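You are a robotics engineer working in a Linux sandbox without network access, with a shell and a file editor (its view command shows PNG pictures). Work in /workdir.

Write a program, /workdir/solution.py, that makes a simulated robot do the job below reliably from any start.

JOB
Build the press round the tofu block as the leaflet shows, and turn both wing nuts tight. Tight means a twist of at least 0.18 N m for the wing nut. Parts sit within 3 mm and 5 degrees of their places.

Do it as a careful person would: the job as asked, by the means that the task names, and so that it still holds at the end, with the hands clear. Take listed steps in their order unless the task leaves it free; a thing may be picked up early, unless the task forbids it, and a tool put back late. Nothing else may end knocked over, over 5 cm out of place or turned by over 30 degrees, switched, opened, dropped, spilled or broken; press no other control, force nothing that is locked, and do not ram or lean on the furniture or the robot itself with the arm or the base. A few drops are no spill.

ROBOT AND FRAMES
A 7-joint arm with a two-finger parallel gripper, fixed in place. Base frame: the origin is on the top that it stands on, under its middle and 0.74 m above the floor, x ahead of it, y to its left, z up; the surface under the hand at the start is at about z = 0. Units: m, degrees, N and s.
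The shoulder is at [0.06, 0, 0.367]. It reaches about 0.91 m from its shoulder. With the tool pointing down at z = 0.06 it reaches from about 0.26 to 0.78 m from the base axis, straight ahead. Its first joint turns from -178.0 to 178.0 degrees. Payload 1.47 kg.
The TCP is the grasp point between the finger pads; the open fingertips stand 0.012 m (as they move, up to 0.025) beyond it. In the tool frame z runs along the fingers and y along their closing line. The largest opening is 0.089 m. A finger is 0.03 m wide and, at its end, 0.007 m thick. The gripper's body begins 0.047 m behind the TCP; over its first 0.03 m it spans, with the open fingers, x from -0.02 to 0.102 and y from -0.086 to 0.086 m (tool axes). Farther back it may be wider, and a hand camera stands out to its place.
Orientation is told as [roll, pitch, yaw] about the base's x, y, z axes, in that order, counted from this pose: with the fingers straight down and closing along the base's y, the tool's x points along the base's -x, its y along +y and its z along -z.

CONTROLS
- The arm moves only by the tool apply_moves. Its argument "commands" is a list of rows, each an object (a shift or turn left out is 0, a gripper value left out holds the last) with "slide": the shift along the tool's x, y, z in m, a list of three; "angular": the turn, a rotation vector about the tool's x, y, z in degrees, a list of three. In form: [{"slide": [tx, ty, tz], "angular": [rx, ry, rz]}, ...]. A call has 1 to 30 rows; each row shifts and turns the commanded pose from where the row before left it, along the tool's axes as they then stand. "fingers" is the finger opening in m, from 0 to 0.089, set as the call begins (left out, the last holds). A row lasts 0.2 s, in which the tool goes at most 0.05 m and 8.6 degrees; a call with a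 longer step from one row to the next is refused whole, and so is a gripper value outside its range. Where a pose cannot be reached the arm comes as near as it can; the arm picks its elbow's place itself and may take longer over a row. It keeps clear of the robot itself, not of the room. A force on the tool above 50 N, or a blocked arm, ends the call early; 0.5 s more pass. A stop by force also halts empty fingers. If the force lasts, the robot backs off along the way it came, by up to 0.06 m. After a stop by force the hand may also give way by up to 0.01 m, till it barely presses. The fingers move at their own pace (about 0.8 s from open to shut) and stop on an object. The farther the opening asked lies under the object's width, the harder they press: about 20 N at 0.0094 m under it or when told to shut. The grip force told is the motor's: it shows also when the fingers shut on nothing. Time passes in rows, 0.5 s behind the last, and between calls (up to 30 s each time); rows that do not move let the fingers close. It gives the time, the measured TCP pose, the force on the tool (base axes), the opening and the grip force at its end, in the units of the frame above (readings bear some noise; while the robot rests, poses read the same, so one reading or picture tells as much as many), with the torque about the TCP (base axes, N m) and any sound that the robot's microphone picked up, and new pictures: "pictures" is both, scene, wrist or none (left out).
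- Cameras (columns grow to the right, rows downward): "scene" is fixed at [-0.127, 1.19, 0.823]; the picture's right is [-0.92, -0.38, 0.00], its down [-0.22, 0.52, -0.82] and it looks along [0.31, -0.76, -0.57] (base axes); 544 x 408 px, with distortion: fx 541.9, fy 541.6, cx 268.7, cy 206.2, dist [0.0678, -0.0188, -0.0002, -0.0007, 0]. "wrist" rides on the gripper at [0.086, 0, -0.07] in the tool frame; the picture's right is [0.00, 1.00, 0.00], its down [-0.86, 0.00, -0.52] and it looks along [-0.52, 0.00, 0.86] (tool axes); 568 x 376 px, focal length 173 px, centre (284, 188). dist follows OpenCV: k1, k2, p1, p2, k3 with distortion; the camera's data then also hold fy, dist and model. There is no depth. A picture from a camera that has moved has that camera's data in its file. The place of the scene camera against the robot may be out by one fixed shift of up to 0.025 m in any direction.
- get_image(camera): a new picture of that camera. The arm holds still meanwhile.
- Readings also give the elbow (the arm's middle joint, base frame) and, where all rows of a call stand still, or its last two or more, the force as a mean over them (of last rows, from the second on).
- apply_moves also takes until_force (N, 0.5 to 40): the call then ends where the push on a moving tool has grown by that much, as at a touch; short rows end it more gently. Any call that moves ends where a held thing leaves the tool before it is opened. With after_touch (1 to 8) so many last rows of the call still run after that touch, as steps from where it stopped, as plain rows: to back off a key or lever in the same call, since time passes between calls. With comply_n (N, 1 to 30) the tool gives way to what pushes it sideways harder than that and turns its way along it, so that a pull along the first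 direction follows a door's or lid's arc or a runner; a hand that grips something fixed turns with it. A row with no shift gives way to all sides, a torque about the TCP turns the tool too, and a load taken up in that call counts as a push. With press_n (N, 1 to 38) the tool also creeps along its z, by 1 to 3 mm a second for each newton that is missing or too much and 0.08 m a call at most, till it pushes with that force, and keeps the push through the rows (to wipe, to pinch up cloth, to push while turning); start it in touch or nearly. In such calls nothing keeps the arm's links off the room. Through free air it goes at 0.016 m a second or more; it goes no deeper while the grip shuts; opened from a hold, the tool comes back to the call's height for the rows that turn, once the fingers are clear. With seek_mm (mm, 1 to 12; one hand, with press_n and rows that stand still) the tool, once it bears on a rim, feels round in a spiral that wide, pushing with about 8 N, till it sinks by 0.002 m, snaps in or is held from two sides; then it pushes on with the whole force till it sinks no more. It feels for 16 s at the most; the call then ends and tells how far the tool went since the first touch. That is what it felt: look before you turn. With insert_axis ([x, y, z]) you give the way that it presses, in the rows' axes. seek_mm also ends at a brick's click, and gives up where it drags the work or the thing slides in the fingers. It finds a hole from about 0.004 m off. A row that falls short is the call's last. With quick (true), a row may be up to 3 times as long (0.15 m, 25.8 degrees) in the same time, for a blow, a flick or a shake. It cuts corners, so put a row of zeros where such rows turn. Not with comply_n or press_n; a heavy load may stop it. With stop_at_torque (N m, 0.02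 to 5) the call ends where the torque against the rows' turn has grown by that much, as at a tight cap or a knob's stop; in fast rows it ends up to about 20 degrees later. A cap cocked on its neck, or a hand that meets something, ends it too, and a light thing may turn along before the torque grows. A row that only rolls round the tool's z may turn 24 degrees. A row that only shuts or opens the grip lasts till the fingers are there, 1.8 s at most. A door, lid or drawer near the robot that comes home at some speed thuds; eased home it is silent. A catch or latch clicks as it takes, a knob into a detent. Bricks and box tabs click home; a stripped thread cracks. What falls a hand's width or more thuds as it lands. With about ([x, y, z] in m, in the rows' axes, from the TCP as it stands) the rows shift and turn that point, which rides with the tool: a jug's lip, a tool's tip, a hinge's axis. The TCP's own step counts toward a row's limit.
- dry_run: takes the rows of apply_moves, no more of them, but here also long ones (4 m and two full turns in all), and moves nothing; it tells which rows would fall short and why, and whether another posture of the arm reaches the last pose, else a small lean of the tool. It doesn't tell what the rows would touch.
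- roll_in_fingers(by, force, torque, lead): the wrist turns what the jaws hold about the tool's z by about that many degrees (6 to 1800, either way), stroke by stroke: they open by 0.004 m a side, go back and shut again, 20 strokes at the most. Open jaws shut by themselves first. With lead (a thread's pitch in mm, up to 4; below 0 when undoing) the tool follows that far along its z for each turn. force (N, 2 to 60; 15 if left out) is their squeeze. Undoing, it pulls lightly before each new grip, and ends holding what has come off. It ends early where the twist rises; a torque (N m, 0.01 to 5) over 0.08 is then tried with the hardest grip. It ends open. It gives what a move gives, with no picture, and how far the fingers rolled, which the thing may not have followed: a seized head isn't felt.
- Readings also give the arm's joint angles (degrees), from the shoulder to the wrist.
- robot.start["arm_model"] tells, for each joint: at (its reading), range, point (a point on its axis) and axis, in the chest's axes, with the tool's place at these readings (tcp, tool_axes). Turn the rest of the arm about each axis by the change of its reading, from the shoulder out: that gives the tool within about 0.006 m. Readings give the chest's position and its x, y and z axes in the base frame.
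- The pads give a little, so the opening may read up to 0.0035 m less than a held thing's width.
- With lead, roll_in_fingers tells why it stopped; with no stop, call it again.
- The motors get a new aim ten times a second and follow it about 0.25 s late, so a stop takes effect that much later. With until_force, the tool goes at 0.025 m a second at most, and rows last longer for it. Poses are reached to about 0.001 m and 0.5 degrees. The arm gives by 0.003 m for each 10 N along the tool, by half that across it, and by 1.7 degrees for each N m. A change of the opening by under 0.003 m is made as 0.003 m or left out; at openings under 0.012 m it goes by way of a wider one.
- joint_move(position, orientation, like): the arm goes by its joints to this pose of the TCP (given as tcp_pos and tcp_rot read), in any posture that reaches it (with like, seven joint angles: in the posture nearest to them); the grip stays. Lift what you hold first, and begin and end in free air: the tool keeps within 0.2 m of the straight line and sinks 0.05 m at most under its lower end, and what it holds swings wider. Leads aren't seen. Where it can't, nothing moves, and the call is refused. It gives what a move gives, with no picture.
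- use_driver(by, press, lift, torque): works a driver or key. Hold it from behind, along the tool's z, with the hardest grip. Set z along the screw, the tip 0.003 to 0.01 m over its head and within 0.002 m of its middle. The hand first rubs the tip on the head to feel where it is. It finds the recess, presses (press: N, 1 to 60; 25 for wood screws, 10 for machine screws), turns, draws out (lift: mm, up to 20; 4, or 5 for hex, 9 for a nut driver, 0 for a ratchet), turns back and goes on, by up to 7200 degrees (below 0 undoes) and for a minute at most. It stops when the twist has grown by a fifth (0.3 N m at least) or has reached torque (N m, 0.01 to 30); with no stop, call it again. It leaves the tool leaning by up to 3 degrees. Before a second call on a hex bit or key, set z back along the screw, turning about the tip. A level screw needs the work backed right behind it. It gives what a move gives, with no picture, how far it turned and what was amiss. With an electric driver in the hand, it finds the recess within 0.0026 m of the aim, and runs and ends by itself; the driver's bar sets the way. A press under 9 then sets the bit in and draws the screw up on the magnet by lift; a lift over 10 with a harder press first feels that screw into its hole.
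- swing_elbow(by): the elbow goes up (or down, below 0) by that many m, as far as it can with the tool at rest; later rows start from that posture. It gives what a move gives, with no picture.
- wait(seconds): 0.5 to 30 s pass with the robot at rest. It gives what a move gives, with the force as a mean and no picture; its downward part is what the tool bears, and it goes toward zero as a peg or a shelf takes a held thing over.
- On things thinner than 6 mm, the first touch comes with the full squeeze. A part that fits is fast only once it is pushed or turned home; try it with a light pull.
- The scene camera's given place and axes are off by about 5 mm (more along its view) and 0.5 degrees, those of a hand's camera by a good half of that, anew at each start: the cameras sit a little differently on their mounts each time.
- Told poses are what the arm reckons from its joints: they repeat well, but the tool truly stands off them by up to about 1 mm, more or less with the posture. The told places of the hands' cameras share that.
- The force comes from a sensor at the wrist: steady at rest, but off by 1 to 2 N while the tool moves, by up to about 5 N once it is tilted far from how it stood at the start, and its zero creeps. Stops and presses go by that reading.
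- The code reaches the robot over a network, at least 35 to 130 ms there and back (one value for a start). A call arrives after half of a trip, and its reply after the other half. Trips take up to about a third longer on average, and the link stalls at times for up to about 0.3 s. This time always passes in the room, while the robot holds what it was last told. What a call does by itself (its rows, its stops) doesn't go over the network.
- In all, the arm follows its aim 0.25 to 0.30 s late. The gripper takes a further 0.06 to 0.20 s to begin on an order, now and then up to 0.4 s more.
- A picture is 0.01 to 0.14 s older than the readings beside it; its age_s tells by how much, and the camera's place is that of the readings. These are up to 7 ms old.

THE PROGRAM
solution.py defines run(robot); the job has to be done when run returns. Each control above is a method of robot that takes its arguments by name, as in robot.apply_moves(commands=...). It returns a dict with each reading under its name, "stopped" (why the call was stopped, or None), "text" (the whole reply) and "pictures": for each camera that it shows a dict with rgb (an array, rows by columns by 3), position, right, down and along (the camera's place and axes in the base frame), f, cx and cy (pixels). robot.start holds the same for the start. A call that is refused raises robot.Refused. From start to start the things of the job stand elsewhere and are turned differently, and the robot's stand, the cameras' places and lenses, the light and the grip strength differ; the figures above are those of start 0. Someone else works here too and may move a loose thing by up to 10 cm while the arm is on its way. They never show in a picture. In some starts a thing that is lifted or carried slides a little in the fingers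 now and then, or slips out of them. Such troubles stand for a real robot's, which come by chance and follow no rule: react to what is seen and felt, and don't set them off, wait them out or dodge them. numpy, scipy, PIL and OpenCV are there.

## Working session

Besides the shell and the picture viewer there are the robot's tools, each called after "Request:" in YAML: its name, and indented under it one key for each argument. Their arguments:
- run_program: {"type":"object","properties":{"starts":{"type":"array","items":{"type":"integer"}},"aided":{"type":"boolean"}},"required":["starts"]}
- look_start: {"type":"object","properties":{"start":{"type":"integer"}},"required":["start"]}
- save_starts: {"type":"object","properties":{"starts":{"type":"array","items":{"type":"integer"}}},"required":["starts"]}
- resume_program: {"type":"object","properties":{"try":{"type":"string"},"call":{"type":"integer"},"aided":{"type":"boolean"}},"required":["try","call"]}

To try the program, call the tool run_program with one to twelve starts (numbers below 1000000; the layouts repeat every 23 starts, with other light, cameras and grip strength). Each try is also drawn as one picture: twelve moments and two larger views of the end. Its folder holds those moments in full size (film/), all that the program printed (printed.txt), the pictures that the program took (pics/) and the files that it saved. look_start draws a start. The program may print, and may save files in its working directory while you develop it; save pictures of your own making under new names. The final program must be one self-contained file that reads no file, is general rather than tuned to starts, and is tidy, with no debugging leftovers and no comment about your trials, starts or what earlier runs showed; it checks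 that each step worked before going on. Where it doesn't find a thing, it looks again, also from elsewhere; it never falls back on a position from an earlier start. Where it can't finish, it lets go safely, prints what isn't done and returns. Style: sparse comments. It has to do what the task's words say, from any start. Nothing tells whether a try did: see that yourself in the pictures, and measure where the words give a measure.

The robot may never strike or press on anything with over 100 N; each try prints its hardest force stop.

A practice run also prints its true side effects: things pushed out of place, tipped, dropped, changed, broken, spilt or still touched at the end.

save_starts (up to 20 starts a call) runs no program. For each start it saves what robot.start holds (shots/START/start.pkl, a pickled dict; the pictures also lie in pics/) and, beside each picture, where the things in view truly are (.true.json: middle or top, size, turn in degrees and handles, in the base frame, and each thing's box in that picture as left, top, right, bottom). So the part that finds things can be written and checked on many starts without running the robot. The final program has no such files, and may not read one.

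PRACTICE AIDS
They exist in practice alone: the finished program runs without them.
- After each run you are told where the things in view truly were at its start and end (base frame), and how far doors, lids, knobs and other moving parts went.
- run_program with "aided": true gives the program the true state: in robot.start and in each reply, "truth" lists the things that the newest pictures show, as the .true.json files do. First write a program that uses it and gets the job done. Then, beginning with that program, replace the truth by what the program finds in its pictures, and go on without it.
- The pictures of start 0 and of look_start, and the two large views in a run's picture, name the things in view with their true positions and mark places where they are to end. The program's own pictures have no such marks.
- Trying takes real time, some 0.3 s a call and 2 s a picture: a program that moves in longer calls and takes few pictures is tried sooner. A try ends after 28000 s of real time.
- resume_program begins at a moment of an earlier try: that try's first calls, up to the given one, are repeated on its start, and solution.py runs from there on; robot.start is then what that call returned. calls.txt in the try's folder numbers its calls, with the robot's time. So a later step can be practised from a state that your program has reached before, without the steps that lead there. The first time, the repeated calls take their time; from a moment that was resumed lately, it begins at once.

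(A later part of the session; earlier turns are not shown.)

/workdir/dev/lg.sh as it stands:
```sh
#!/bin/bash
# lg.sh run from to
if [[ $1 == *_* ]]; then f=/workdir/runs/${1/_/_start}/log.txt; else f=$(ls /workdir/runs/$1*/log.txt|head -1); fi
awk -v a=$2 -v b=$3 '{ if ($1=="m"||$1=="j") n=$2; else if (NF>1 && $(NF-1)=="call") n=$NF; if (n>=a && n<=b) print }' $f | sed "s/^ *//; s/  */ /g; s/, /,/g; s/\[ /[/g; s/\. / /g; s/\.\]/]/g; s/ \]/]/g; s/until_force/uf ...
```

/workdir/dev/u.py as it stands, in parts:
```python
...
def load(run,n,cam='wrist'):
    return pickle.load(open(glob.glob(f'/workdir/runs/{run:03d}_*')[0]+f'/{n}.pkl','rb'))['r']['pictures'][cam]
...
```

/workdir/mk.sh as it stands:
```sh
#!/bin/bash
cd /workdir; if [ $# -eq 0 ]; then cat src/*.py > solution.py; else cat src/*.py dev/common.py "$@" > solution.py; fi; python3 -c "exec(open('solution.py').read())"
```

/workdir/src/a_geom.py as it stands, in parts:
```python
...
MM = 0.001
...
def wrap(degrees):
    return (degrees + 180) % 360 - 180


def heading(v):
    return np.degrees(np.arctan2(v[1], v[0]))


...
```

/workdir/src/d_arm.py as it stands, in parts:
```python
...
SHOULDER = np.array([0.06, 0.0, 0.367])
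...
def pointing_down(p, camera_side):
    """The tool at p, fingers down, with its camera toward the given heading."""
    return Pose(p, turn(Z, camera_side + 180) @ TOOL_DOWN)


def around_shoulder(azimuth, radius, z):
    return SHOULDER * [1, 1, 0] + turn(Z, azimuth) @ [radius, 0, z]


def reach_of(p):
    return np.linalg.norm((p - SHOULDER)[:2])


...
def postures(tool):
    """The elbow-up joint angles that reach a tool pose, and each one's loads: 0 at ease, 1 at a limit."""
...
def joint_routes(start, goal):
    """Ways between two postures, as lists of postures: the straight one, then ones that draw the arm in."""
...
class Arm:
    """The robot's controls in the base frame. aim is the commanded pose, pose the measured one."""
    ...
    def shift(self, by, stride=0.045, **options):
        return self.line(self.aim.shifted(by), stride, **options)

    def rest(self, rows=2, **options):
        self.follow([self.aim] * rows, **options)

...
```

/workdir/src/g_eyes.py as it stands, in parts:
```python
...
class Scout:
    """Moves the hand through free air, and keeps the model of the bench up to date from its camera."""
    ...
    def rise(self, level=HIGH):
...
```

```bash
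cd /workdir; dev/lg.sh 030_1 44 65 190 | grep -v 'look_at\|travel'; echo ...; dev/lg.sh 030_1 73 110 190 | grep -v 'look_at\|travel\|= sight\|^[a-z ]* \[.*rpy \[[^]]*\]$'
```

```text
m 44 10 [-2.2 18 44.6] {uf: 6} [219 -0.7 87.1] [-19.0,-0.1,-95.0] w 68.9 g 0.2 F [-0.3,0.2,-0.4] T [-0.03,-0.01,0.02] 
= recognise 0.6501 tofu [203.6 0.8 27.7] rpy [-0 0 85.5] TRUE d [-0.4 -0.2 -0.3] yaw -94.0 tilt 0 v16
> take tofu [203.6 0.8 27.7] rpy [-0 0 85.5]  call 45
m 46 2 [0.1 3.4 6] {fingers: 0.0693} [220.6 -0.1 80.1] [-19.0,-0.1,-94.5] w 68.9 g 0.0 F [-0.5,0.1,-0.2] T [-0.01,-0.04,0.01] 
m 47 18 [0 0 35.3] {uf: 4} [208.7 0.9 47.3] [-19.0,-0.1,-94.5] w 68.9 g 0.1 F [-0.2,-0.1,-0.5] T [0.01,0.02,-0.01] 
> squeeze_gently 0.06131 call 47
m 48 5 [0 0 0] {fingers: 0.0631} [208.6 0.9 47.3] [-19.0,-0.1,-94.5] w 62.7 g 0.0 F [-0.1,-0.1,-0.5] T [0.01,0.03,-0.01] 
m 49 2 [0 0 0] {} [208.6 0.9 47.3] [-19.0,-0.1,-94.5] w 62.7 g 0.2 F [-0.1,-0.2,-0.6] T [0.02,0.03,-0.01] 
m 50 5 [0 0 0] {fingers: 0.06} [208.6 0.9 47.3] [-19.0,-0.1,-94.5] w 60.0 g 0.3 F [0.0,0.0,-0.2] T [-0.01,0.01,0.0] 
m 51 2 [0 0 0] {} [208.6 0.9 47.3] [-19.0,-0.1,-94.5] w 60.0 g 0.6 F [0.1,-0.2,-0.3] T [0.01,0.04,0.02] 
m 52 5 [0 0 0] {fingers: 0.0569} [208.6 0.9 47.4] [-19.0,-0.1,-94.5] w 56.8 g 2.2 F [-0.2,-0.4,1.0] T [-0.02,0.04,0.02] stopped in row 4: the held thing left the tool; the commande
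m 53 2 [0 0 0] {} [208.6 0.9 47.4] [-19.0,-0.1,-94.5] w 56.8 g 2.4 F [-0.3,0.2,0.6] T [0.01,0.0,-0.02] 
m 54 5 [0 0 0] {fingers: 0.0538} [208.6 0.8 47.5] [-18.9,-0.1,-94.5] w 54.1 g 3.0 F [-0.4,-0.6,0.8] T [-0.02,-0.04,0.02] 
m 55 2 [0 0 0] {} [208.5 0.9 47.5] [-18.9,-0.1,-94.5] w 54.1 g 3.0 F [-0.6,-0.5,-0.3] T [0.02,-0.03,-0.02] 
m 56 5 [0 0 0] {fingers: 0.0507} [208.6 0.9 47.8] [-18.9,-0.1,-94.5] w 52.0 g 5.1 F [-0.4,-0.2,0.6] T [0.07,-0.03,-0.06] 
m 57 2 [0 0 0] {} [208.5 0.8 47.8] [-18.8,-0.1,-94.5] w 52.0 g 5.0 F [-0.4,-0.3,-0.2] T [0.02,-0.01,-0.02] 
m 58 5 [0 -5.2 -15.1] {uf: 15} [208.4 0.7 63.8] [-18.9,-0.1,-94.5] w 52.0 g 5.5 F [-0.4,0.2,-2.2] T [-0.03,-0.02,0.0] 
= inspect_grip 0 vs grasp [-0.3 -0.3 -1] rpy [0.2 -0.1 0] TRUE d [0.5 -0.3 1.7] yaw -94.0 tilt 4 v17
> line_up [0 0 46] rpy [0 0 0] call 59
m 60 5 [-0.1 -24.3 -70.4] {} [208.5 1.1 106] [-18.8,0.0,-94.5] w 51.7 g 3.9 F [-0.1,0.0,-2.3] T [0.01,0.02,0.0] stopped in row 3: the held thing left the tool; the commande
m 61 3 [0 -10.3 -30.2] {} [208.2 1.1 137.1] [-18.8,-0.1,-94.5] w 51.7 g 3.9 F [-0.1,0.3,-2.7] T [-0.04,0.02,0.01] 
j 62 [342 232 137] [37 39 -8 102 -163 -57 110] [2 0 -3 0 2 -0 -2] w 51.2 g 2.7 
= inspect_grip 0 vs grasp [-0.3 -0.3 -1] rpy [0.2 -0.1 0] TRUE d [7.2 9.6 12] yaw -77.0 tilt 42 v18
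= locate_base 0.6597 [339 232.3 -0.1] rpy [0 0 88.1] TRUE d [0 0.3 -70.1] yaw -92.0 tilt 0
= sight None [339 232.3 -0.1] rpy [0 0 88.1] TRUE d [0 0.3 -70.1] yaw -92.0 tilt 0
m 64 1 [0.5 4.7 8.9] {} [344 232.4 127.3] [-18.8,0.0,-92.0] w 51.2 g 2.6 F [-0.8,-0.3,-2.5] T [0.05,-0.09,0.0] 
m 65 10 [0.1 15.1 44.3] {uf: 5} [344 233.2 81] [-18.8,-0.1,-92.0] w 50.0 g 0.1 F [-0.1,0.0,-0.3] T [0.0,0.02,0.0] 
! inspect_grip Lost("the tofu isnt in the fingers")
! sight Lost("the tofu isnt in the fingers")
! line_up Lost("the tofu isnt in the fingers")
! attempt Lost("the tofu isnt in the fingers")
...
j 73 [376 200 250] [39 -12 -7 143 -2 49 -86] [2 -0 -2 0 -0 -0 0] w 88.7 g 0.1 
> find tofu call 74
> attempt tofu [331.6 230.3 45.9] rpy [2.1 -1.6 -91.9] call 74
> approach tofu [331.6 230.3 45.9] rpy [2.1 -1.6 -91.9]  call 74
j 75 [330 239 202] [62 -4 -16 143 -14 49 148] [-12 0 12 -0 1 0 -1] w 88.7 g 0.1 
m 76 3 [-10.5 1.9 51.5] {fingers: 0.067} [330.7 239.5 149.3] [-2.1,11.8,87.8] w 66.8 g 0.1 F [0.3,-0.4,-0.7] T [0.04,0.05,0.0] 
= recognise 0.8862 tofu [331.8 229.6 46.9] rpy [-0 -0.4 -92.2] TRUE d [-1.2 -1.4 0.9] yaw -92.0 tilt 0 v22
m 78 4 [11.9 -2.2 -58] {} [330.5 239.4 209.1] [-2.2,11.6,87.8] w 66.8 g 0.1 F [0.0,0.1,-0.7] T [-0.05,-0.01,0.0] 
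j 79 [332 218 208] [16 -1 30 138 -15 59 148] [4 0 -4 0 -0 -0 0] w 66.8 g 0.0 
m 80 4 [-20.9 0 56.3] {fingers: 0.067} [331.1 217.6 148.3] [0.1,20.3,87.9] w 66.8 g 0.0 F [0.1,-0.4,-1.0] T [-0.02,0.03,-0.01] 
= recognise 0.7831 tofu [332.6 229.9 45.7] rpy [0 -0 -91.8] TRUE d [-0.4 -1.1 -0.3] yaw -92.0 tilt 0 v23
m 82 10 [-17.5 -0.8 46.4] {uf: 6} [332 218.1 98.6] [0.0,20.3,87.9] w 66.8 g 0.1 F [0.3,-0.2,-0.7] T [-0.02,0.05,-0.02] 
= recognise 0.8578 tofu [332.4 230.1 45.7] rpy [0 -0 -92] TRUE d [-0.6 -0.9 -0.3] yaw -92.0 tilt 0 v24
> take tofu [332.4 230.1 45.7] rpy [0 -0 -92]  call 83
m 84 2 [-2.2 0.2 5.6] {fingers: 0.067} [332.1 217.5 93.1] [0.0,20.3,87.9] w 66.8 g 0.1 F [0.1,-0.4,-0.6] T [0.01,0.01,-0.01] 
m 85 18 [-12 0 32.9] {uf: 4} [332 217.7 58] [0.0,20.3,87.9] w 66.8 g 0.0 F [0.0,-0.3,-0.9] T [-0.02,0.01,-0.01] 
> squeeze_gently 0.055 call 85
m 86 5 [0 0 0] {fingers: 0.0568} [331.9 218.1 58.1] [-0.1,20.0,87.9] w 56.8 g 0.0 F [0.8,-0.3,-1.1] T [-0.03,0.12,-0.04] 
m 87 2 [0 0 0] {} [331.9 218.1 58.1] [-0.1,20.0,87.9] w 56.8 g 0.0 F [0.7,-0.4,-1.2] T [-0.02,0.11,-0.04] 
m 88 5 [0 0 0] {fingers: 0.0537} [332 218 57.3] [-0.1,20.1,87.9] w 53.6 g 0.9 F [0.3,-0.4,-1.4] T [-0.01,0.03,-0.01] stopped in row 5: the held thing left the tool; the commande
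m 89 2 [0 0 0] {} [332.1 218.4 57.4] [-0.1,20.0,87.9] w 54.1 g 0.8 F [0.3,0.4,-0.5] T [-0.03,0.01,0.0] 
m 90 5 [0 0 0] {fingers: 0.0506} [332.1 218.4 57.5] [-0.1,20.1,87.9] w 50.8 g 3.1 F [0.3,-0.2,0.0] T [-0.06,0.02,-0.03] 
m 91 2 [0 0 0] {} [332.1 218.4 57.5] [-0.1,20.1,87.9] w 50.8 g 2.5 F [0.1,-0.3,0.2] T [-0.03,0.01,0.0] 
m 92 5 [0 0 0] {fingers: 0.0475} [332 218.4 57.7] [-0.1,20.1,87.9] w 48.8 g 5.2 F [0.1,0.1,-0.3] T [0.0,-0.02,0.01] 
m 93 2 [0 0 0] {} [332 218.4 57.7] [-0.1,20.1,87.9] w 48.8 g 4.8 F [0.1,0.2,-0.3] T [-0.04,-0.02,-0.02] 
m 94 5 [5.5 0 -15] {uf: 15} [331.4 217.7 73.2] [-0.1,20.1,87.9] w 48.8 g 4.4 F [-0.1,-0.4,-2.7] T [-0.03,-0.01,0.0] 
= inspect_grip 0 vs grasp [0.4 -0.1 -0.1] rpy [-0.1 0.1 0] TRUE d [-0.2 -1.6 -0.8] yaw -92.0 tilt 0 v25
> line_up [0 0 46] rpy [0 0 0] call 95
m 96 4 [19.4 -0.1 -53] {} [331.3 217.7 129.4] [-0.1,20.1,87.9] w 48.8 g 5.1 F [0.1,-0.2,-2.6] T [-0.05,0.02,-0.02] 
m 97 6 [29.2 -0.1 -79.8] {} [331.6 217.6 214.6] [-0.1,20.1,87.9] w 48.8 g 4.6 F [0.0,-0.2,-2.7] T [-0.05,0.01,-0.01] 
refused joint_move it found no way there; nothing moved [8 10 18 128 -155 -36 98]
j 98 [481 341 278] [12 4 24 133 -84 12 123] [1 -0 -1 0 0 0 -0] w 48.8 g 5.0 
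refused joint_move it found no way there; nothing moved [8 10 18 128 -155 -36 98]
j 99 [416 350 256] [10 7 21 130 -119 -12 110] [2 -1 -3 3 10 -0 -11] w 48.8 g 4.9 
j 100 [339 244 215] [8 10 18 128 -155 -36 98] [-0 0 0 0 0 -0 -0] w 48.8 g 4.7 
m 101 4 [-29.2 0.1 79.8] {} [339.3 243.7 129.7] [-0.2,20.1,-92.1] w 48.8 g 5.1 F [-0.3,0.4,-2.2] T [-0.01,-0.03,-0.01] 
= inspect_grip 0 vs grasp [0.4 -0.1 -0.1] rpy [-0.1 0.1 0] TRUE d [0.9 0 -0.3] yaw 88.0 tilt 0 v26
= locate_base 0.654 [338.6 231.7 -0] rpy [0 0 88.1] TRUE d [-0.4 -0.3 -70] yaw -92.0 tilt 0
m 103 1 [-4 -0.3 9.2] {} [338.9 243.4 119.5] [-0.2,20.1,-92.1] w 48.8 g 4.6 F [-0.3,0.2,-1.8] T [0.0,-0.04,-0.01] 
m 104 10 [-16.1 0 43.9] {uf: 5} [339 243.7 73.3] [-0.1,20.1,-92.1] w 48.8 g 4.5 F [-0.4,0.1,-2.3] T [0.04,-0.05,-0.02] 
= inspect_grip 0 vs grasp [0.4 -0.1 -0.1] rpy [-0.1 0.1 0] TRUE d [0.6 1 -0.7] yaw 88.0 tilt 0 v27
= locate_base 0.6429 [338.4 231.7 -0.2] rpy [0 -0 88.1] TRUE d [-0.6 -0.3 -70.2] yaw -92.0 tilt 0
> insert [0 0 46] rpy [0 0 0] call 105
m 106 1 [0.2 -0.1 -0.3] {} [338.8 243.6 73.4] [-0.1,20.1,-92.1] w 48.8 g 5.1 F [-0.4,0.1,-2.3] T [0.05,-0.05,-0.02] 
m 107 14 [-3.6 0 10] {uf: 3.5} [338.8 243.6 62.5] [-0.1,20.1,-92.1] w 48.8 g 4.3 F [-0.3,0.3,-1.9] T [-0.01,-0.05,-0.02] 
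m 108 2 [-0.6 0 1.6] {uf: 3.5} [338.9 243.6 60.8] [-0.1,20.1,-92.1] w 48.8 g 4.7 F [-0.4,0.4,-1.9] T [-0.03,-0.05,-0.03] 
m 109 14 [-3.8 0 10.3] {uf: 3.5} [338.9 243.1 57.8] [-0.1,20.1,-92.1] w 48.8 g 5.0 F [-0.4,0.1,-2.4] T [0.05,-0.05,-0.03] stopped in row 8 F
m 110 1 [0 0 0] {fingers: 0.067} [339.1 243.2 57.4] [-0.1,20.1,-92.1] w 66.5 g 0.1 F [-0.5,0.3,-0.4] T [-0.01,-0.07,-0.02] 
```

```bash
cd /workdir; cat dev/st.py dev/t25.py dev/t26.py tmp/layouts.py; cat dev/v.py | head -60
```

```text
from v import *
def states(run): return pickle.load(open(f'/workdir/runs/{run.replace("_","_start")}/states.pkl','rb'))
def bench_of(d):
    L=lambda ts:[Thing(globals()[k],Pose(*p)) for k,p in ts]; b=Bench(Pose(*d['base']))
    b.boards,b.fixtures,b.loose,b.seated=L(d['boards']),L(d['fixtures']),L(d['loose']),L(d['seated']); return b
def sg(pose,g): return f"{'D' if g.direct else 'i'} w{g.width*1000:.0f} c{g.cost:.1f} at {(g.tool.p*1000).round()} slant {angle_between((pose@g.tool).z,-Z):.0f} cam{(pose@g.tool).x[2]:+.1f}"
def chain(b,th):
    import time; t=time.time(); pose=th.pose; out=[]
    for _ in range(5):
        P=Planner(b,th); c,g=P.best_grasp(pose)
        if g is None: out.append('NONE'); break
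        out.append(f'{c:.1f} '+sg(pose,g))
        if g.direct and P.best_seat(g)[0]<np.inf: break
        try: put,pose=P.stop(g,pose)
        except Failed as e: out.append(str(e)); break
        out.append(f'-> {(put.p*1000).round()} tilt {put.tilt:.0f} slant {angle_between((put@g.tool).z,-Z):.0f} |')
    return ' '.join(' '.join(out).replace('. ',' ').replace('.]',']').split())+f' ({time.time()-t:.1f}s)'
from st import *
for run in sys.argv[1:]:
    S=states(run); b=bench_of(S[min(S)])
    for th in b.loose:
        if th.kind not in(LONG_SIDE,SHORT_SIDE,BAR): print(run,th.kind.name,round(th.pose.tilt),chain(b,th))
from st import *
S=states('025_9'); b=bench_of(S[min(S)])
rng=np.random.default_rng(int(sys.argv[1]))
for kind,Rs in ((LONG_SIDE,[ON_SIDE,ON_SIDE,turn(X,70),turn(X,45),UPSIDE_DOWN]),(SHORT_SIDE,[ON_SIDE,ON_SIDE,turn(X,110)]),(LID,[turn(X,122),turn(Y,124),UPSIDE_DOWN]),(BAR,[ON_SIDE]),(TOFU,[ON_SIDE]),(COLLAR,[ON_SIDE]),(NUT,[turn(X,127),ON_SIDE@turn(Z,21)])):
    th=[t for t in b.loose if t.kind is kind][0]; old=th.pose
    for R in Rs:
        th.pose=kind.resting(Pose([0.3,-0.45,0],turn(Z,rng.uniform(0,360))@R),0)
        print(kind.name,round(th.pose.tilt),chain(b,th))
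    th.pose=old
import json,pickle,numpy as np
def things(s):
    seen={}
    for c in ['scene','wrist']:
        for t in json.load(open(f'/workdir/shots/{s}/pics/000_{c}.true.json'))['things']:
            seen[(t['name'],tuple(t['centre']))]=t
    return [seen[k] for k in sorted(seen)]
if __name__=='__main__':
    names=set()
    for s in range(23):
        for t in things(s): names.add((t['name'],tuple(t['size'])))
    print(sorted(names))
    for n in ['tofu press base','tofu block','press lid','press bar','black collar','wing nut','long mould side','short mould side']:
        print(n)
        for s in range(23):
            print('  ',s,' | '.join(f"{t['centre'][0]:.2f},{t['centre'][1]:.2f},{t['centre'][2]:.3f} r{np.hypot(t['centre'][0]-.06,t['centre'][1]):.2f} y{t['yaw']:.0f} t{t['tilt']}" for t in things(s) if t['name']==n))
import sys,glob,pickle,json
exec(''.join(open(f).read() for f in sorted(glob.glob('/workdir/src/*.py'))))
from u import load,loadpic,tile
np.set_printoptions(suppress=True,linewidth=200,precision=4)
def draw(view,items,scale=3,crop=None,others=(),gamma=0.7):
    im=cv2.resize((255*(view.rgb[:,:,::-1]/255.)**gamma).astype(np.uint8)*1,None,fx=scale,fy=scale,interpolation=cv2.INTER_CUBIC)
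    cs,_=cv2.findContours(cv2.resize(view.clear,None,fx=scale,fy=scale),cv2.RETR_LIST,cv2.CHAIN_APPROX_SIMPLE); cv2.drawContours(im,cs,-1,(255,128,0),1)
    allp=[]
    for solid,pose in items:
        e=Edges(view,solid,pose,[o for o in list(items)+list(others) if o[1] is not pose],2)
        for p,a in zip(e.pixels,e.agreement()):
            q=(p+0.5)*scale-0.5; allp.append(q)
            cv2.circle(im,tuple((q*16).astype(int)),20,(0,int(255*a),int(255*(1-a))),-1,cv2.LINE_AA,4)
    if crop and allp:
        c=(np.min(allp,0)+np.max(allp,0))/2; im=cv2.getRectSubPix(im,(crop,crop) if np.isscalar(crop) else crop,tuple(c.round()))
    return im
def show(p): return f"{(p.p*1000).round(1)} rpy {Rotation.from_matrix(p.R).as_euler('xyz',degrees=True).round(1)}"
def data(s):
    return pickle.load(open(sorted(glob.glob(f'/workdir/runs/*_start{s}/data.pkl'))[-1],'rb'))
def told(c):
    U,_,V=np.linalg.svd(np.stack([c['right'],c['down'],c['along']],1)); return Pose(c['position'],U@V)
def cal(s):
    c=pickle.load(open('/workdir/dev/cal.pkl','rb'))[s]; return Pose(c[0],c[1]),Pose(c[2],c[3])
def views(s,tag,d=None):
    d=d or data(s); B,seat=cal(s)
    return [View(x['pic'],told(x['pic'])@seat,Pose(x['p'],x['R']),x['w']) for x in d['D'] if x['tag'] in ([tag] if isinstance(tag,str) else tag)]
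NAMES={'tofu':'tofu block','lid':'press lid','bar':'press bar','collar':'black collar','nut':'wing nut','long side':'long mould side','short side':'short mould side','base':'tofu press base','green':'green board','teal':'teal board','leaflet':'tofu press leaflet'}
BOARDS=[RACK,BOARD]
KINDS={BASE:['tofu press base'],BOARDS[0]:['green board'],BOARDS[1]:['teal board'],LEAFLET:['tofu press leaflet'],TOFU:['tofu block'],LONG_SIDE:['long mould side'],SHORT_SIDE:['short mould side'],LID:['press lid'],BAR:['press bar'],COLLAR:['black collar'],NUT:['wing nut']}
def truths(d,k): return [t for n in KINDS[k] for t in d['truth'][n]]
def err(d,k,P): return min(np.linalg.norm((P.p-t['centre'])[:2]) for t in truths(d,k))*1000
cv2.setNumThreads(1)
```

```bash
cd /workdir; dev/lg.sh 030_1 483 494 190 | grep -v 'look_at\|> travel'; echo ...; dev/lg.sh 030_2 300 328 170 | grep -v 'look_at\|> travel'; echo ...;  dev/lg.sh 030_2 362 368 190; echo; dev/lg.sh 030_4 254 257 220
```

```text
j 483 [468 -38 250] [61 -21 -52 150 105 -17 57] [-0 0 0 0 -1 0 1] w 40.5 g 28.4 
refused joint_move it found no way there; nothing moved [36 -21 -41 150 75 5 49]
j 484 [505 -51 283] [49 -21 -46 150 90 -6 53] [-3 1 3 -0 2 1 -1] w 40.5 g 27.4 
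j 485 [520 -59 308] [36 -21 -41 150 75 5 49] [-2 1 1 -0 2 1 -1] w 40.5 g 27.6 
j 486 [379 -125 267] [-13 -22 -18 150 16 51 32] [-0 0 0 -0 0 0 -0] w 40.5 g 28.0 
refused joint_move it found no way there; nothing moved [-114 -22 29 150 -101 -14 -2]
j 487 [294 -393 345] [-64 -22 6 150 -42 19 15] [1 0 -1 -0 -0 1 -0] w 40.5 g 28.0 
refused joint_move it found no way there; nothing moved [-114 -22 29 150 -101 -14 -2]
j 488 [256 -427 357] [-88 -22 17 150 -72 3 6] [1 0 -1 0 -0 0 0] w 40.5 g 27.9 
refused joint_move it found no way there; nothing moved [-114 -22 29 150 -101 -14 -2]
j 489 [234 -424 338] [-101 -22 23 150 -86 -5 2] [4 1 -4 -1 -4 1 3] w 40.5 g 27.7 
j 490 [205 -406 311] [-114 -22 29 150 -101 -14 -2] [0 -0 -0 0 -0 -0 -0] w 40.5 g 28.0 
refused joint_move it found no way there; nothing moved [-114 37 29 152 -101 -48 -2]
j 491 [286 -302 205] [-114 7 29 151 -101 -31 -2] [3 -0 -3 -0 0 -1 -0] w 40.5 g 27.6 
j 492 [349 -197 209] [-114 37 29 152 -101 -48 -2] [2 -1 -2 0 1 -2 -1] w 40.5 g 27.7 
m 493 6 [-123.1 -0.7 55.3] {} [349 -197.6 162.2] [1.5,65.8,-165.9] w 26.9 g 0.1 F [0.6,0.6,-0.9] T [-0.02,-0.12,-0.07] stopped in row 3: the held thing left the tool; the commande heard: thu
! travel Failed("the hand didnt get there (stopped in row 3: the held thing left the tool; the commanded pose is now the measured one)")
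! travel Failed("the hand didnt get there (stopped in row 3: the held thing left the tool; the commanded pose is now the measured one)")
! put_down Failed("the hand didnt get there (stopped in row 3: the held thing left the tool; the commanded pose is now the measured one)")
! attempt Failed("the hand didnt get there (stopped in row 3: the held thing left the tool; the commanded pose is now the measured one)")
> recover wing nut [272.7 -5 33.5] rpy [89.6 -17.4 -96.6] call 493
m 494 1 [0 0 0] {fingers: 0.051} [348.9 -197.7 162] [1.5,65.8,-165.9] w 50.8 g 0.2 F [0.5,0.6,-0.9] T [-0.01,-0.13,-0.07] 
...
j 300 [405 243 216] [62 19 -4 121 -47 77 54] [-1 0 1 -0 -0 0 0] w 12.0 g 27.7 
m 301 6 [0 -116.9 85] {} [405 243.2 71.9] [54.2,0.0,-149.2] w 12.0 g 28.4 F [-0.3,-0.6,-0.5] T [-0.03,-0.04,0.1] 
= inspect_grip 0.2518 vs grasp [-4.3 -20.3 -0] rpy [0 0 0.1] TRUE d [2.9 -15.2 -11.4] yaw 148.0 tilt 145 v74
> lower call 302
m 303 11 [0 -24.9 18.1] {uf: 4} [405.2 243.2 41.1] [54.2,0.0,-149.2] w 12.0 g 27.7 F [0.1,-0.7,-0.5] T [-0.02,-0.01,0.06] 
m 304 13 [0 -7.3 5.3] {uf: 2.5} [404.8 243.4 32.2] [54.2,0.0,-149.2] w 12.0 g 27.8 F [-0.1,-0.8,-0.5] T [-0.01,-0.02,0.08] 
> let_go call 304
m 305 1 [0 0 0] {fingers: 0.022} [404.8 243.4 32.1] [54.2,0.0,-149.2] w 21.6 g 0.1 F [-0.1,-0.8,-0.4] T [0.0,-0.02,0.09] 
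m 306 4 [0 0 -35] {} [390 267.9 53.3] [54.2,0.0,-149.1] w 21.6 g 0.2 F [0.0,-0.3,-0.5] T [-0.05,-0.02,0.05] 
> find collar call 306
> attempt collar [417.8 219.4 6] rpy [-0 0 30] call 306
> approach collar [417.8 219.4 6] rpy [-0 0 30]  call 306
m 307 9 [0 130.9 -95.1] {} [390.2 267.3 214.8] [54.1,0.0,-149.1] w 21.6 g 0.0 F [0.3,-0.6,0.0] T [0.02,0.03,0.04] 
j 308 [333 250 210] [61 -10 -14 150 -22 38 -24] [-5 -0 5 0 2 -0 -1] w 21.6 g 0.1 
j 309 [418 219 210] [60 1 -29 137 1 42 -104] [-8 -0 8 -0 -0 -0 0] w 21.6 g 0.0 
m 310 6 [0 0 113.7] {fingers: 0.036} [417.9 219 96.6] [0.0,-0.1,-45.2] w 35.7 g 0.0 F [0.3,-0.4,-0.7] T [0.06,0.05,0.01] 
= recognise 0.892 collar [421.6 217.6 9.2] rpy [-90 0.1 30] TRUE d [1.6 -1.4 -1.8] yaw -150.0 tilt 90 v75
m 312 8 [0.2 2.4 38.6] {uf: 6} [419.4 221.3 58] [0.0,0.1,-59.9] w 35.7 g 0.0 F [-0.2,-0.4,-0.4] T [0.06,-0.03,0.01] 
= recognise 0.766 collar [420.3 218.4 12] rpy [-90 -11 -150.2] TRUE d [0.3 -0.6 1] yaw -150.0 tilt 90 v76
> take collar [420.3 218.4 12] rpy [-90 -11 -150.2]  call 313
m 314 2 [1.3 -0.7 6] {fingers: 0.034} [418.8 221.8 51.5] [0.0,0.1,-59.9] w 35.7 g 0.0 F [-0.3,-0.3,-0.2] T [0.05,-0.05,0.01] 
m 315 11 [0 0 20.8] {uf: 4} [418.6 221.8 31] [0.0,0.1,-59.9] w 35.7 g 0.0 F [0.2,0.0,-0.5] T [0.0,0.03,0.02] 
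m 316 1 [0 0 0] {fingers: 0.01} [418.7 222 31] [0.0,0.1,-60.1] w 22.3 g 27.7 F [0.4,-0.3,-0.4] T [0.03,0.05,0.01] 
m 317 5 [0 0 -16] {uf: 15} [418.5 222 46.9] [0.0,0.1,-60.1] w 22.3 g 27.3 F [0.1,-0.3,-1.0] T [0.03,0.01,0.01] 
= inspect_grip 0.8596 vs grasp [0.5 0.5 0.2] rpy [-0 -0.1 -0] TRUE d [0.1 -0.9 0.5] yaw -149.0 tilt 90 v77
> put_down call 318
m 319 6 [0 0 -84.5] {} [418.6 221.4 131.6] [-0.1,0.2,-60.1] w 22.3 g 27.9 F [-0.2,-0.4,-0.7] T [0.06,-0.02,0.01] 
m 320 6 [0 0 -85] {} [418.1 221 216.5] [-0.1,0.2,-60.1] w 22.3 g 27.5 F [-0.3,-0.4,-0.8] T [0.05,-0.04,0.02] 
j 321 [355 197 202] [53 -10 -21 150 0 40 -89] [-1 0 1 0 -0 -0 0] w 22.3 g 27.9 
refused joint_move it found no way there; nothing moved [94 -10 -23 150 103 -11 -14]
j 322 [340 353 254] [73 -10 -22 150 52 14 -51] [-3 0 3 -0 0 1 0] w 22.1 g 27.8 
refused joint_move it found no way there; nothing moved [94 -10 -23 150 103 -11 -14]
j 323 [326 369 262] [82 -10 -21 150 78 2 -33] [-7 0 7 -0 1 1 -0] w 22.1 g 28.2 
j 324 [292 349 246] [94 -10 -23 150 103 -11 -14] [2 -0 -2 1 -2 -0 2] w 22.1 g 28.3 
refused joint_move it found no way there; nothing moved [94 36 -23 137 103 -51 -14]
j 325 [365 280 209] [95 13 -24 144 102 -31 -13] [-4 -0 4 0 -1 -1 -0] w 22.1 g 27.5 
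j 326 [403 224 210] [94 36 -23 137 103 -51 -14] [-2 -0 2 0 -1 -1 0] w 22.1 g 28.2 
m 327 6 [-129.1 0.1 68.7] {} [403.7 223.2 90.6] [0.0,62.3,161.0] w 9.2 g 0.1 F [0.0,-0.4,-0.7] T [-0.04,-0.08,0.09] stopped in row 5: the held thing left the tool; the co
! travel Failed("the hand didnt get there (stopped in row 5: the held thing left the tool; the commanded pose is now the measured one)")
! travel Failed("the hand didnt get there (stopped in row 5: the held thing left the tool; the commanded pose is now the measured one)")
! put_down Failed("the hand didnt get there (stopped in row 5: the held thing left the tool; the commanded pose is now the measured one)")
! attempt Failed("the hand didnt get there (stopped in row 5: the held thing left the tool; the commanded pose is now the measured one)")
> recover collar [420.1 218.1 27.5] rpy [-90.1 -11 -150] call 327
m 328 1 [0 0 0] {fingers: 0.034} [403.6 223.1 90.6] [0.1,62.2,161.1] w 34.0 g 0.1 F [0.0,-0.4,-0.8] T [-0.05,-0.09,0.08] 
...
> mount_part wing nut call 362
> find wing nut call 362
> attempt wing nut [257.5 -151.7 18.1] rpy [91.8 -0.6 -73.5] call 362
> approach wing nut [257.5 -151.7 18.1] rpy [91.8 -0.6 -73.5]  call 362
> travel [253.7 -152.8 209.3] rpy [-180 0 -163.5] [253.7 -152.8 49.8] rpy [-180 0 -163.5] [253.7 -152.8 33.7] rpy [-180 0 -163.5] call 362
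m 363 3 [0.4 0 -27.4] {} [448.4 -51.4 209.2] [0.0,0.5,44.8] w 35.7 g 0.0 F [-0.1,-0.2,-1.0] T [0.02,-0.02,0.01] 
j 364 [253 -153 210] [-86 -54 53 166 46 62 90] [2 2 -2 0 -2 -2 1] w 35.7 g 0.1 
m 365 5 [0 0 99.5] {fingers: 0.052} [253.8 -153 109.6] [0.1,-0.2,16.3] w 52.4 g 0.0 F [-0.2,0.0,-0.9] T [0.01,-0.04,0.01] 
= recognise 0.6794 wing nut [255.6 -150.4 18.4] rpy [92.8 -16.3 -72.4] TRUE d [0.6 -0.4 -0.6] yaw -72.0 tilt 90 v86
m 367 10 [1.5 1.6 47.4] {uf: 6} [252.6 -152.4 95.8] [0.1,-0.1,16.9] w 52.4 g 0.1 F [0.2,-0.1,-0.7] T [0.01,0.02,0.01] stopped in row 5: the arm was blocked (arm near the robots 
! approach Failed("the hand didnt get there (stopped in row 5: the arm was blocked (arm near the robots body); the commanded pose is now the measured one)")
! attempt Failed("the hand didnt get there (stopped in row 5: the arm was blocked (arm near the robots body); the commanded pose is now the measured one)")
> recover wing nut [255.6 -150.4 18.4] rpy [92.8 -16.3 -72.4] call 367
m 368 7 [-0.2 0.2 -111.6] {} [252.1 -152.3 208] [0.0,-0.3,16.9] w 52.4 g 0.1 F [0.2,-0.3,-0.9] T [0.03,0.02,0.01] 

m 254 10 [1.3 0.7 48] {uf: 6} [272.1 14.9 59] [-0.2,0.1,-104.5] w 35.7 g 0.1 F [0.1,0.3,0.3] T [-0.04,0.02,0.01] 
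= recognise 0.8863 collar [272 15.5 16] rpy [-0 0 0.4] TRUE d [0 0.5 -0] yaw 148.0 tilt 0 v64
> take collar [272 15.5 16] rpy [-0 0 0.4]  call 255
m 256 2 [0.2 -0.2 6] {fingers: 0.036} [272.6 15.3 52.6] [-0.2,0.1,-104.4] w 35.7 g 0.2 F [0.2,0.0,0.6] T [0.01,0.03,-0.01] 
m 257 8 [0 0 15.4] {uf: 4} [272.7 15.5 46.6] [-0.4,0.1,-104.5] w 35.7 g 0.2 F [0.0,-0.1,-0.3] T [0.01,0.02,0.01] 
! take Failed(the fingers met something on their way down to the collar)
! attempt Failed(the fingers met something on their way down to the collar)
> recover collar [272 15.5 16] rpy [-0 0 0.4] call 257
```

```bash
cd /workdir; cat dev/common.py; cat > dev/e31.py <<'E'
def run(robot):
    a=Arm(robot); print(a.joints, robot.start['elbow'])
    for i in range(8):
        ok=a.shift(-0.01*Z,5*MM); print(ok,a.pose.p,a.joints,a.stopped)
        if not ok: print(a.reply['text'][:400]); break
    r=robot.dry_run(commands=[{"slide":[0,0,0.01]}]*5); print(r['text'][:900])
E
./mk.sh dev/e31.py; cat runs/030_start2/calls.txt | sed -n '363,368p' | cut -c1-200
```

```text
import pickle
np.set_printoptions(suppress=True,linewidth=200,precision=4)
def show(p): return f"{(p.p*1000).round(1)} rpy {Rotation.from_matrix(p.R).as_euler('xyz',degrees=True).round(1)}"
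TRUTH={}
def note(r):
    t=r.get('truth') or []
    for n in set(x['name'] for x in t):
        new=[x for x in t if x['name']==n]
        old=[o for o in TRUTH.get(n,[]) if all(np.linalg.norm(np.subtract(o['centre'],x['centre']))>0.005 for x in new)]
        TRUTH[n]=(new+old)[:2 if n in('wing nut','black collar') or 'side' in n else 1]
LOG=open('log.txt','w') if __name__!='__main__' else None
def log(*a): print(*a,file=LOG,flush=True)
363 661.6 s apply_moves
364 663.9 s joint_move
365 665.9 s apply_moves
366 666.0 s get_image
367 668.0 s apply_moves
368 670.0 s apply_moves
```

Request:
resume_program:
  try: "030_start2"
  call: 365

```text
start 2: the program ran to its end; ended at 662 s after 3 calls; force stops 0; side effects: none; picture: runs/031_start2/film.png
truly, at the start (base frame, m): tofu press base middle [0.518, 0.019, 0.07], turned -135.0 degrees; tofu block middle [0.264, -0.031, 0.028], turned 27.0 degrees; long mould side middle [0.613, 0.345, 0.041], turned -138.0 degrees; short mould side middle [0.713, 0.233, 0.037], turned -138.0 degrees; black collar middle [0.384, -0.086, 0.016], turned 144.0 degrees; long mould side middle [0.663, 0.289, 0.041], turned -138.0 degrees; short mould side middle [0.763, 0.177, 0.037], turned -138.0 degrees; black collar middle [0.407, -0.252, 0.011], turned 51.0 degrees; press lid middle [0.123, -0.186, 0.03], turned -102.0 degrees; press bar middle [0.327, -0.222, 0.018], turned -137.0 degrees; wing nut middle [0.256, -0.152, 0.019], turned -72.0 degrees; wing nut middle [0.163, -0.3, 0.009], turned -84.0 degrees; tofu press leaflet middle [0.663, -0.182, 0.133], turned -134.0 degrees; teal board middle [0.259, -0.148, 0.005], turned -137.0 degrees
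truly, at the end (base frame, m): tofu press base middle [0.518, 0.019, 0.07], turned -135.0 degrees; long mould side middle [0.493, 0.044, 0.051], turned -135.0 degrees; short mould side middle [0.555, 0.056, 0.055], turned 135.0 degrees; black collar middle [0.587, 0.088, 0.126], turned 112.0 degrees; long mould side middle [0.544, -0.006, 0.051], turned -135.0 degrees; short mould side middle [0.481, -0.018, 0.055], turned 135.0 degrees; black collar middle [0.607, 0.12, 0.011], turned -24.0 degrees; press lid middle [0.519, 0.019, 0.084], turned 45.0 degrees; press bar middle [0.518, 0.019, 0.112], turned 45.0 degrees; wing nut middle [0.255, -0.15, 0.019], turned -72.0 degrees; wing nut middle [0.163, -0.3, 0.009], turned -83.0 degrees; teal board middle [0.259, -0.148, 0.005], turned -137.0 degrees; tofu press leaflet middle [0.663, -0.182, 0.133], turned -134.0 degrees
[-75.6 -12.4  47.  172.6  30.5  18.2 105. ] [0.0899, 0.037, 0.661]
True [ 0.2533 -0.1533  0.1004] [-78.5  -8.4  48.8 172.8  26.9  14.1 107.2] None
False [ 0.253  -0.1532  0.0963] [-80.3  -6.7  49.8 172.9  24.6  12.4 108.8] stopped in row 2: the arm was blocked (arm near the robot's body); the commanded pose is now the measured one
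clock: 662.0
tcp_pos: [0.253, -0.1532, 0.0963]
tcp_rot: [-0.1, -0.1, 16.5]
ft_force: [-0.3, 0.0, -1.1]
ft_torque: [0.0, -0.06, 0.01]
gripper_width: 0.052
gripper_force: 0.1
joint angles: [-80.3, -6.7, 49.8, 172.9, 24.6, 12.4, 108.8]
elbow: [0.0991, 0.0069, 0.662]
joints allow a turn about the tool's z of: [0.0, -300.0]
chest position: [-0.0, -0.0002, 0.3673]
chest axes: [[1.0, 0.0, 0.0], [0.0, 1.0
every row is in reach
```

Request:
resume_program:
  try: "030_start4"
  call: 256

```text
start 4: the program ran to its end; ended at 461 s after 3 calls; force stops 0; side effects: none; picture: runs/032_start4/film.png
truly, at the start (base frame, m): tofu press base middle [0.321, 0.295, 0.07], turned -12.0 degrees; tofu block middle [0.214, 0.067, 0.028], turned -91.0 degrees; long mould side middle [0.194, 0.571, 0.041], turned -89.0 degrees; short mould side middle [0.344, 0.575, 0.037], turned -89.0 degrees; black collar middle [0.292, 0.127, 0.016], turned 63.0 degrees; long mould side middle [0.269, 0.573, 0.041], turned -89.0 degrees; short mould side middle [0.419, 0.576, 0.037], turned -89.0 degrees; black collar middle [0.272, 0.015, 0.016], turned 148.0 degrees; press lid middle [0.211, -0.078, 0.03], turned -91.0 degrees; press bar middle [0.458, -0.088, 0.018], turned 14.0 degrees; wing nut middle [0.481, -0.002, 0.009], turned -97.0 degrees; wing nut middle [0.344, -0.183, 0.009], turned 69.0 degrees; tofu press leaflet middle [0.602, 0.272, 0.133], turned -90.0 degrees; green board middle [0.308, 0.594, 0.011], turned -89.0 degrees; teal board middle [0.307, -0.01, 0.005], turned -91.0 degrees
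truly, at the end (base frame, m): tofu press base middle [0.321, 0.295, 0.07], turned -12.0 degrees; long mould side middle [0.313, 0.26, 0.051], turned -12.0 degrees; short mould side middle [0.372, 0.284, 0.055], turned -102.0 degrees; black collar middle [0.416, 0.274, 0.126], turned 24.0 degrees; long mould side middle [0.328, 0.331, 0.051], turned 168.0 degrees; short mould side middle [0.269, 0.307, 0.055], turned 77.0 degrees; black collar middle [0.272, 0.015, 0.016], turned 148.0 degrees; press lid middle [0.32, 0.295, 0.084], turned -12.0 degrees; press bar middle [0.322, 0.294, 0.112], turned 167.0 degrees; wing nut middle [0.481, -0.002, 0.009], turned -97.0 degrees; teal board middle [0.307, -0.01, 0.005], turned -91.0 degrees; tofu press leaflet middle [0.602, 0.272, 0.133], turned -90.0 degrees
[ 171.4  -19.5 -152.1  156.3  125.6  -11.   176.3] [0.2041, 0.0029, 0.6278]
True [0.2727 0.0157 0.0473] [ 176.4  -20.4 -157.2  155.8  125.8   -9.4  176.3] None
False [0.2738 0.0143 0.0429] [ 176.4  -21.5 -158.   155.3  125.1   -8.9  176.1] None
clock: 461.1
tcp_pos: [0.2738, 0.0143, 0.0429]
tcp_rot: [-0.7, 0.3, -104.6]
ft_force: [0.3, 0.1, 0.3]
ft_torque: [-0.02, 0.05, 0.01]
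gripper_width: 0.0357
gripper_force: 0.0
joint angles: [176.4, -21.5, -158.0, 155.3, 125.1, -8.9, 176.1]
elbow: [0.214, 0.0102, 0.622]
out of reach, approached as far as the arm can: row 3 (row 3: joint 1, 7 at its end (1 is at the shoulder); short by 0.006 m and 1.0
would fall short: row 1, 2, 3, 4, 5 (row 1: joint 1, 7 at its end (1 is at the shoulder); short by 0.007 m and 0.0 degrees; another posture of the arm reaches the last pose)
```

```bash
cd /workdir; dev/lg.sh 030_4 249 253 150 | grep '^j'; cat > dev/e32.py <<'E'
def run(robot):
    s=Scout(robot); a=s.arm; D=[]
    def rec(tag): D.append((tag,a.pose.p,a.pose.R,a.joints,a.reply['elbow'],a.stopped))
    for r,az,side in [(0.24,-38,90),(0.21,4,75),(0.17,0,90),(0.21,0,0),(0.21,-30,180),(0.3,0,90),(0.45,30,90),(0.45,-60,0)]:
        tool=pointing_down(around_shoulder(az,r,0.21),az+side)
        J,L=postures(tool)
        ok=L[:,:7].max(1)<0.97; J=J[ok]; L=L[ok]
        idx=[np.argmin(L[:,-1])]
        for _ in range(3):
            idx.append(np.argmax(cdist(J[:,3:],J[idx][:,3:]).min(1)-200*L[:,-1]**4))
        for i in idx:
            try:
                s.rise()
                if not any(all(map(a.swing_to,route[1:])) for route in sorted(joint_routes(a.joints,J[i]),key=s.risk)[:3]): continue
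                rec('start'); a.rest(3); rec('rest')
                for k in range(3): a.shift(-1*MM*Z); rec('tiny')
                for k in range(3): a.shift(-0.02*Z,0.01); rec('down')
                a.shift(0.06*Z,0.004); rec('up')
            except Failed as e: print(e)
    pickle.dump(D,open('d.pkl','wb'))
E
./mk.sh dev/e32.py
```

```text
j 251 [271 14 210] [70 -19 -55 150 157 -44 138] [-4 1 3 -0 2 1 -2] w 35.7 g 0.1 
```

Request:
run_program:
  starts: [3]
  aided: true

```text
start 3: the program ran to its end; ended at 496 s after 283 calls; force stops 1, the hardest at 50 N; side effects: none; picture: runs/033_start3/film.png
truly, at the start (base frame, m): tofu press base middle [0.294, 0.321, 0.07], turned -93.0 degrees; tofu block middle [0.241, 0.132, 0.028], turned -156.0 degrees; long mould side middle [0.192, 0.624, 0.041], turned -92.0 degrees; short mould side middle [0.342, 0.62, 0.037], turned -92.0 degrees; black collar middle [0.342, 0.113, 0.016], turned -54.0 degrees; long mould side middle [0.267, 0.622, 0.041], turned -92.0 degrees; short mould side middle [0.417, 0.617, 0.037], turned -92.0 degrees; black collar middle [0.291, -0.034, 0.016], turned -22.0 degrees; press lid middle [0.223, -0.02, 0.03], turned -92.0 degrees; press bar middle [0.484, -0.022, 0.016], turned 105.0 degrees; wing nut middle [0.38, -0.045, 0.019], turned -45.0 degrees; wing nut middle [0.342, -0.16, 0.009], turned -170.0 degrees
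truly, at the end (base frame, m): tofu press base middle [0.294, 0.321, 0.07], turned -93.0 degrees; tofu block middle [0.241, 0.132, 0.028], turned -156.0 degrees; long mould side middle [0.192, 0.624, 0.041], turned -92.0 degrees; short mould side middle [0.342, 0.62, 0.037], turned -92.0 degrees; black collar middle [0.342, 0.113, 0.016], turned -54.0 degrees; long mould side middle [0.267, 0.622, 0.041], turned -92.0 degrees; short mould side middle [0.417, 0.617, 0.037], turned -92.0 degrees; black collar middle [0.291, -0.034, 0.016], turned -22.0 degrees; press lid middle [0.223, -0.02, 0.03], turned -92.0 degrees; press bar middle [0.484, -0.022, 0.016], turned 105.0 degrees; wing nut middle [0.378, -0.043, 0.019], turned -45.0 degrees; wing nut middle [0.342, -0.16, 0.009], turned -170.0 degrees
the arm stopped on its way (the force on the tool passed its limit at 50 N (the readings are from after the stop); the commanded pose is now the measured one)
the arm stopped on its way (the arm was blocked (hand on something outside); the commanded pose is now the measured one)
the arm stopped on its way (the arm was blocked; the commanded pose is now the measured one)
```

```bash
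cd /workdir/dev; cat > t27.py <<'E'
from v import *
D=pickle.load(open('../runs/033_start3/d.pkl','rb'))
blocks=[D[i:i+9] for i in range(len(D)) if D[i][0]=='start']
f=lambda d:' '.join(f'{x:.0f}' for x in d[3])+f' e{d[4][2]*1000:.0f}'
for b in blocks:
    print(f"r{reach_of(b[0][1]):.2f} side {wrap(heading(b[0][2][:,0])-heading(b[0][1]-SHOULDER)):.0f}:",' | '.join(f(b[i]) for i in (0,4,7,8) if i<len(b)), *{str(d[5])[17:50] for d in b if d[5]})
E
python3 t27.py
```

```text
r0.24 side 90: -111 -12 65 144 -163 -43 69 e658 | -116 -14 69 144 -160 -42 66 e656 | -149 -17 100 148 -148 -33 52 e644 | -123 -21 72 145 -151 -45 55 e647
r0.24 side 90: 32 -10 -63 143 166 -42 108 e659 | 32 -10 -64 144 166 -42 107 e660 | 80 -13 -109 146 156 -31 118 e649 | 46 -19 -72 145 153 -44 123 e649
r0.24 side 90: -88 -60 55 167 50 68 -128 e539 | -88 -59 56 167 51 67 -129 e542 | -72 -29 45 173 37 34 -114 e641 | -70 -45 38 170 32 54 -114 e603
r0.24 side 90: -111 -12 65 144 -164 -43 70 e658 | -116 -14 69 144 -161 -43 66 e656 | -150 -17 101 148 -148 -33 52 e644 | -123 -21 72 145 -152 -45 55 e647
r0.21 side 75: -51 -16 46 150 -163 -42 83 e659 | -51 -15 47 150 -163 -42 83 e659 | -92 -24 81 156 -137 -36 52 e638 | -78 -33 63 153 -141 -50 54 e626
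r0.21 side 75: 55 -14 -43 149 165 -42 124 e660 | 55 -14 -44 150 165 -41 124 e661 | 101 -17 -85 154 147 -32 145 e649 | 80 -25 -61 151 149 -46 145 e643
r0.21 side 75: -50 -15 45 149 -164 -42 84 e660 | -50 -14 46 150 -164 -42 84 e660 | -93 -24 82 156 -137 -36 52 e638 | -78 -33 63 153 -141 -50 54 e626
r0.21 side 75: -50 -15 46 150 -163 -42 83 e659 | -51 -15 47 150 -164 -42 83 e659 | -93 -24 82 156 -137 -36 52 e638 | -78 -33 63 153 -141 -50 54 e626
r0.17 side 90: 36 -21 -27 157 166 -43 110 e658 | 36 -20 -28 157 166 -42 110 e658 | 38 -7 -34 159 171 -27 103 e663 | 35 -20 -27 157 166 -42 109 e658
r0.17 side 90: -40 -22 30 157 -164 -43 67 e656 | -40 -21 31 157 -164 -42 67 e656 | -44 -8 39 160 -168 -27 74 e663 | -41 -22 31 157 -164 -42 66 e656
r0.17 side 90: 36 -21 -28 157 166 -43 110 e657 | 36 -20 -28 157 166 -42 110 e658 | 39 -8 -35 159 171 -27 103 e663 | 35 -20 -27 157 166 -42 110 e658
r0.17 side 90: 35 -21 -27 157 166 -43 110 e657 | 35 -20 -28 157 166 -42 110 e658 | 38 -8 -34 159 171 -27 102 e663 | 36 -21 -28 157 166 -42 110 e657
r0.21 side -0: 55 -15 -47 149 164 -42 -159 e659 | 60 -16 -51 150 162 -42 -156 e658 | 98 -8 -92 152 164 -29 -160 e657 | 76 -26 -61 151 149 -46 -140 e642
r0.21 side -0: -54 -15 46 149 -164 -42 159 e660 | -59 -16 50 150 -162 -42 156 e658 | -97 -8 91 152 -164 -29 160 e657 | -76 -26 60 152 -148 -46 139 e642
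r0.21 side 0: 54 -15 -46 149 164 -42 -159 e659 | 59 -16 -50 150 162 -42 -157 e658 | 98 -8 -92 152 164 -29 -160 e657 | 76 -26 -61 151 149 -46 -139 e642
r0.21 side 0: 54 -15 -46 150 163 -42 -158 e659 | 60 -16 -50 150 161 -42 -155 e658 | 98 -8 -91 152 164 -29 -160 e657 | 76 -26 -60 151 148 -46 -139 e642
r0.21 side 180: 20 -14 -43 149 165 -42 20 e660 | 21 -14 -43 150 165 -41 19 e661 | 67 -22 -82 155 140 -34 50 e642 | 50 -30 -62 152 143 -49 48 e632
r0.21 side -180: -82 -15 44 149 -164 -42 -21 e660 | -82 -14 45 150 -165 -42 -20 e660 | -127 -22 82 155 -140 -35 -50 e641 | -110 -31 63 152 -143 -49 -48 e631
r0.21 side 180: 22 -14 -44 149 165 -42 20 e660 | 22 -14 -44 149 165 -42 19 e661 | 67 -22 -83 155 140 -35 50 e642 | 51 -30 -63 152 143 -49 48 e632
r0.21 side 180: 22 -15 -44 149 164 -42 20 e660 | 22 -14 -45 150 165 -42 20 e660 | 67 -21 -83 155 141 -34 49 e643 | 50 -30 -62 152 144 -49 47 e633
r0.30 side 90: 1 -22 -1 160 -1 42 -90 e658 | 1 -22 -1 161 -1 42 -90 e658 | 2 -10 -2 163 -1 27 -90 e665 | 2 -22 -2 160 -1 42 -89 e658
r0.30 side 90: -54 12 61 131 165 -45 107 e649 | -54 12 60 131 165 -44 107 e648 | -42 20 51 134 153 -36 120 e630 | -53 12 59 131 165 -44 106 e648
r0.30 side 90: 57 13 -64 131 -164 -45 72 e648 | 57 13 -64 131 -163 -44 71 e647 | 45 22 -54 134 -150 -37 58 e628 | 57 14 -64 131 -163 -44 71 e647
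r0.30 side 90: 17 -24 -18 160 -11 43 -82 e655 | 17 -23 -18 160 -11 42 -82 e656 | 19 -11 -21 163 -8 27 -84 e664 | 17 -23 -18 160 -11 42 -82 e656
r0.45 side 90: 34 6 -5 131 1 44 -91 e653 | 34 6 -4 131 1 43 -91 e652 | 28 14 2 133 -1 33 -89 e638 | 28 6 2 131 -0 43 -90 e652
r0.45 side 90: 13 34 25 93 163 -56 104 e583 | 11 35 28 94 161 -56 105 e581 | 13 40 26 96 158 -49 108 e561 | 11 35 28 94 161 -57 106 e582
r0.45 side 90: 48 34 -28 94 -162 -57 75 e583 | 48 34 -28 94 -162 -56 75 e582 | 47 40 -26 96 -158 -49 72 e562 | 49 35 -29 94 -160 -56 74 e582
r0.45 side 90: 76 9 -46 131 9 44 -97 e651 | 76 9 -46 131 10 43 -98 e651 | 70 18 -39 132 21 35 -105 e632 | 76 9 -47 131 10 43 -98 e651
r0.45 side 0: -59 6 -1 131 0 43 -0 e653 | -59 6 -1 131 0 43 -0 e652 | -58 14 -2 133 1 33 -1 e639 | -58 6 -2 131 0 43 -1 e653
```

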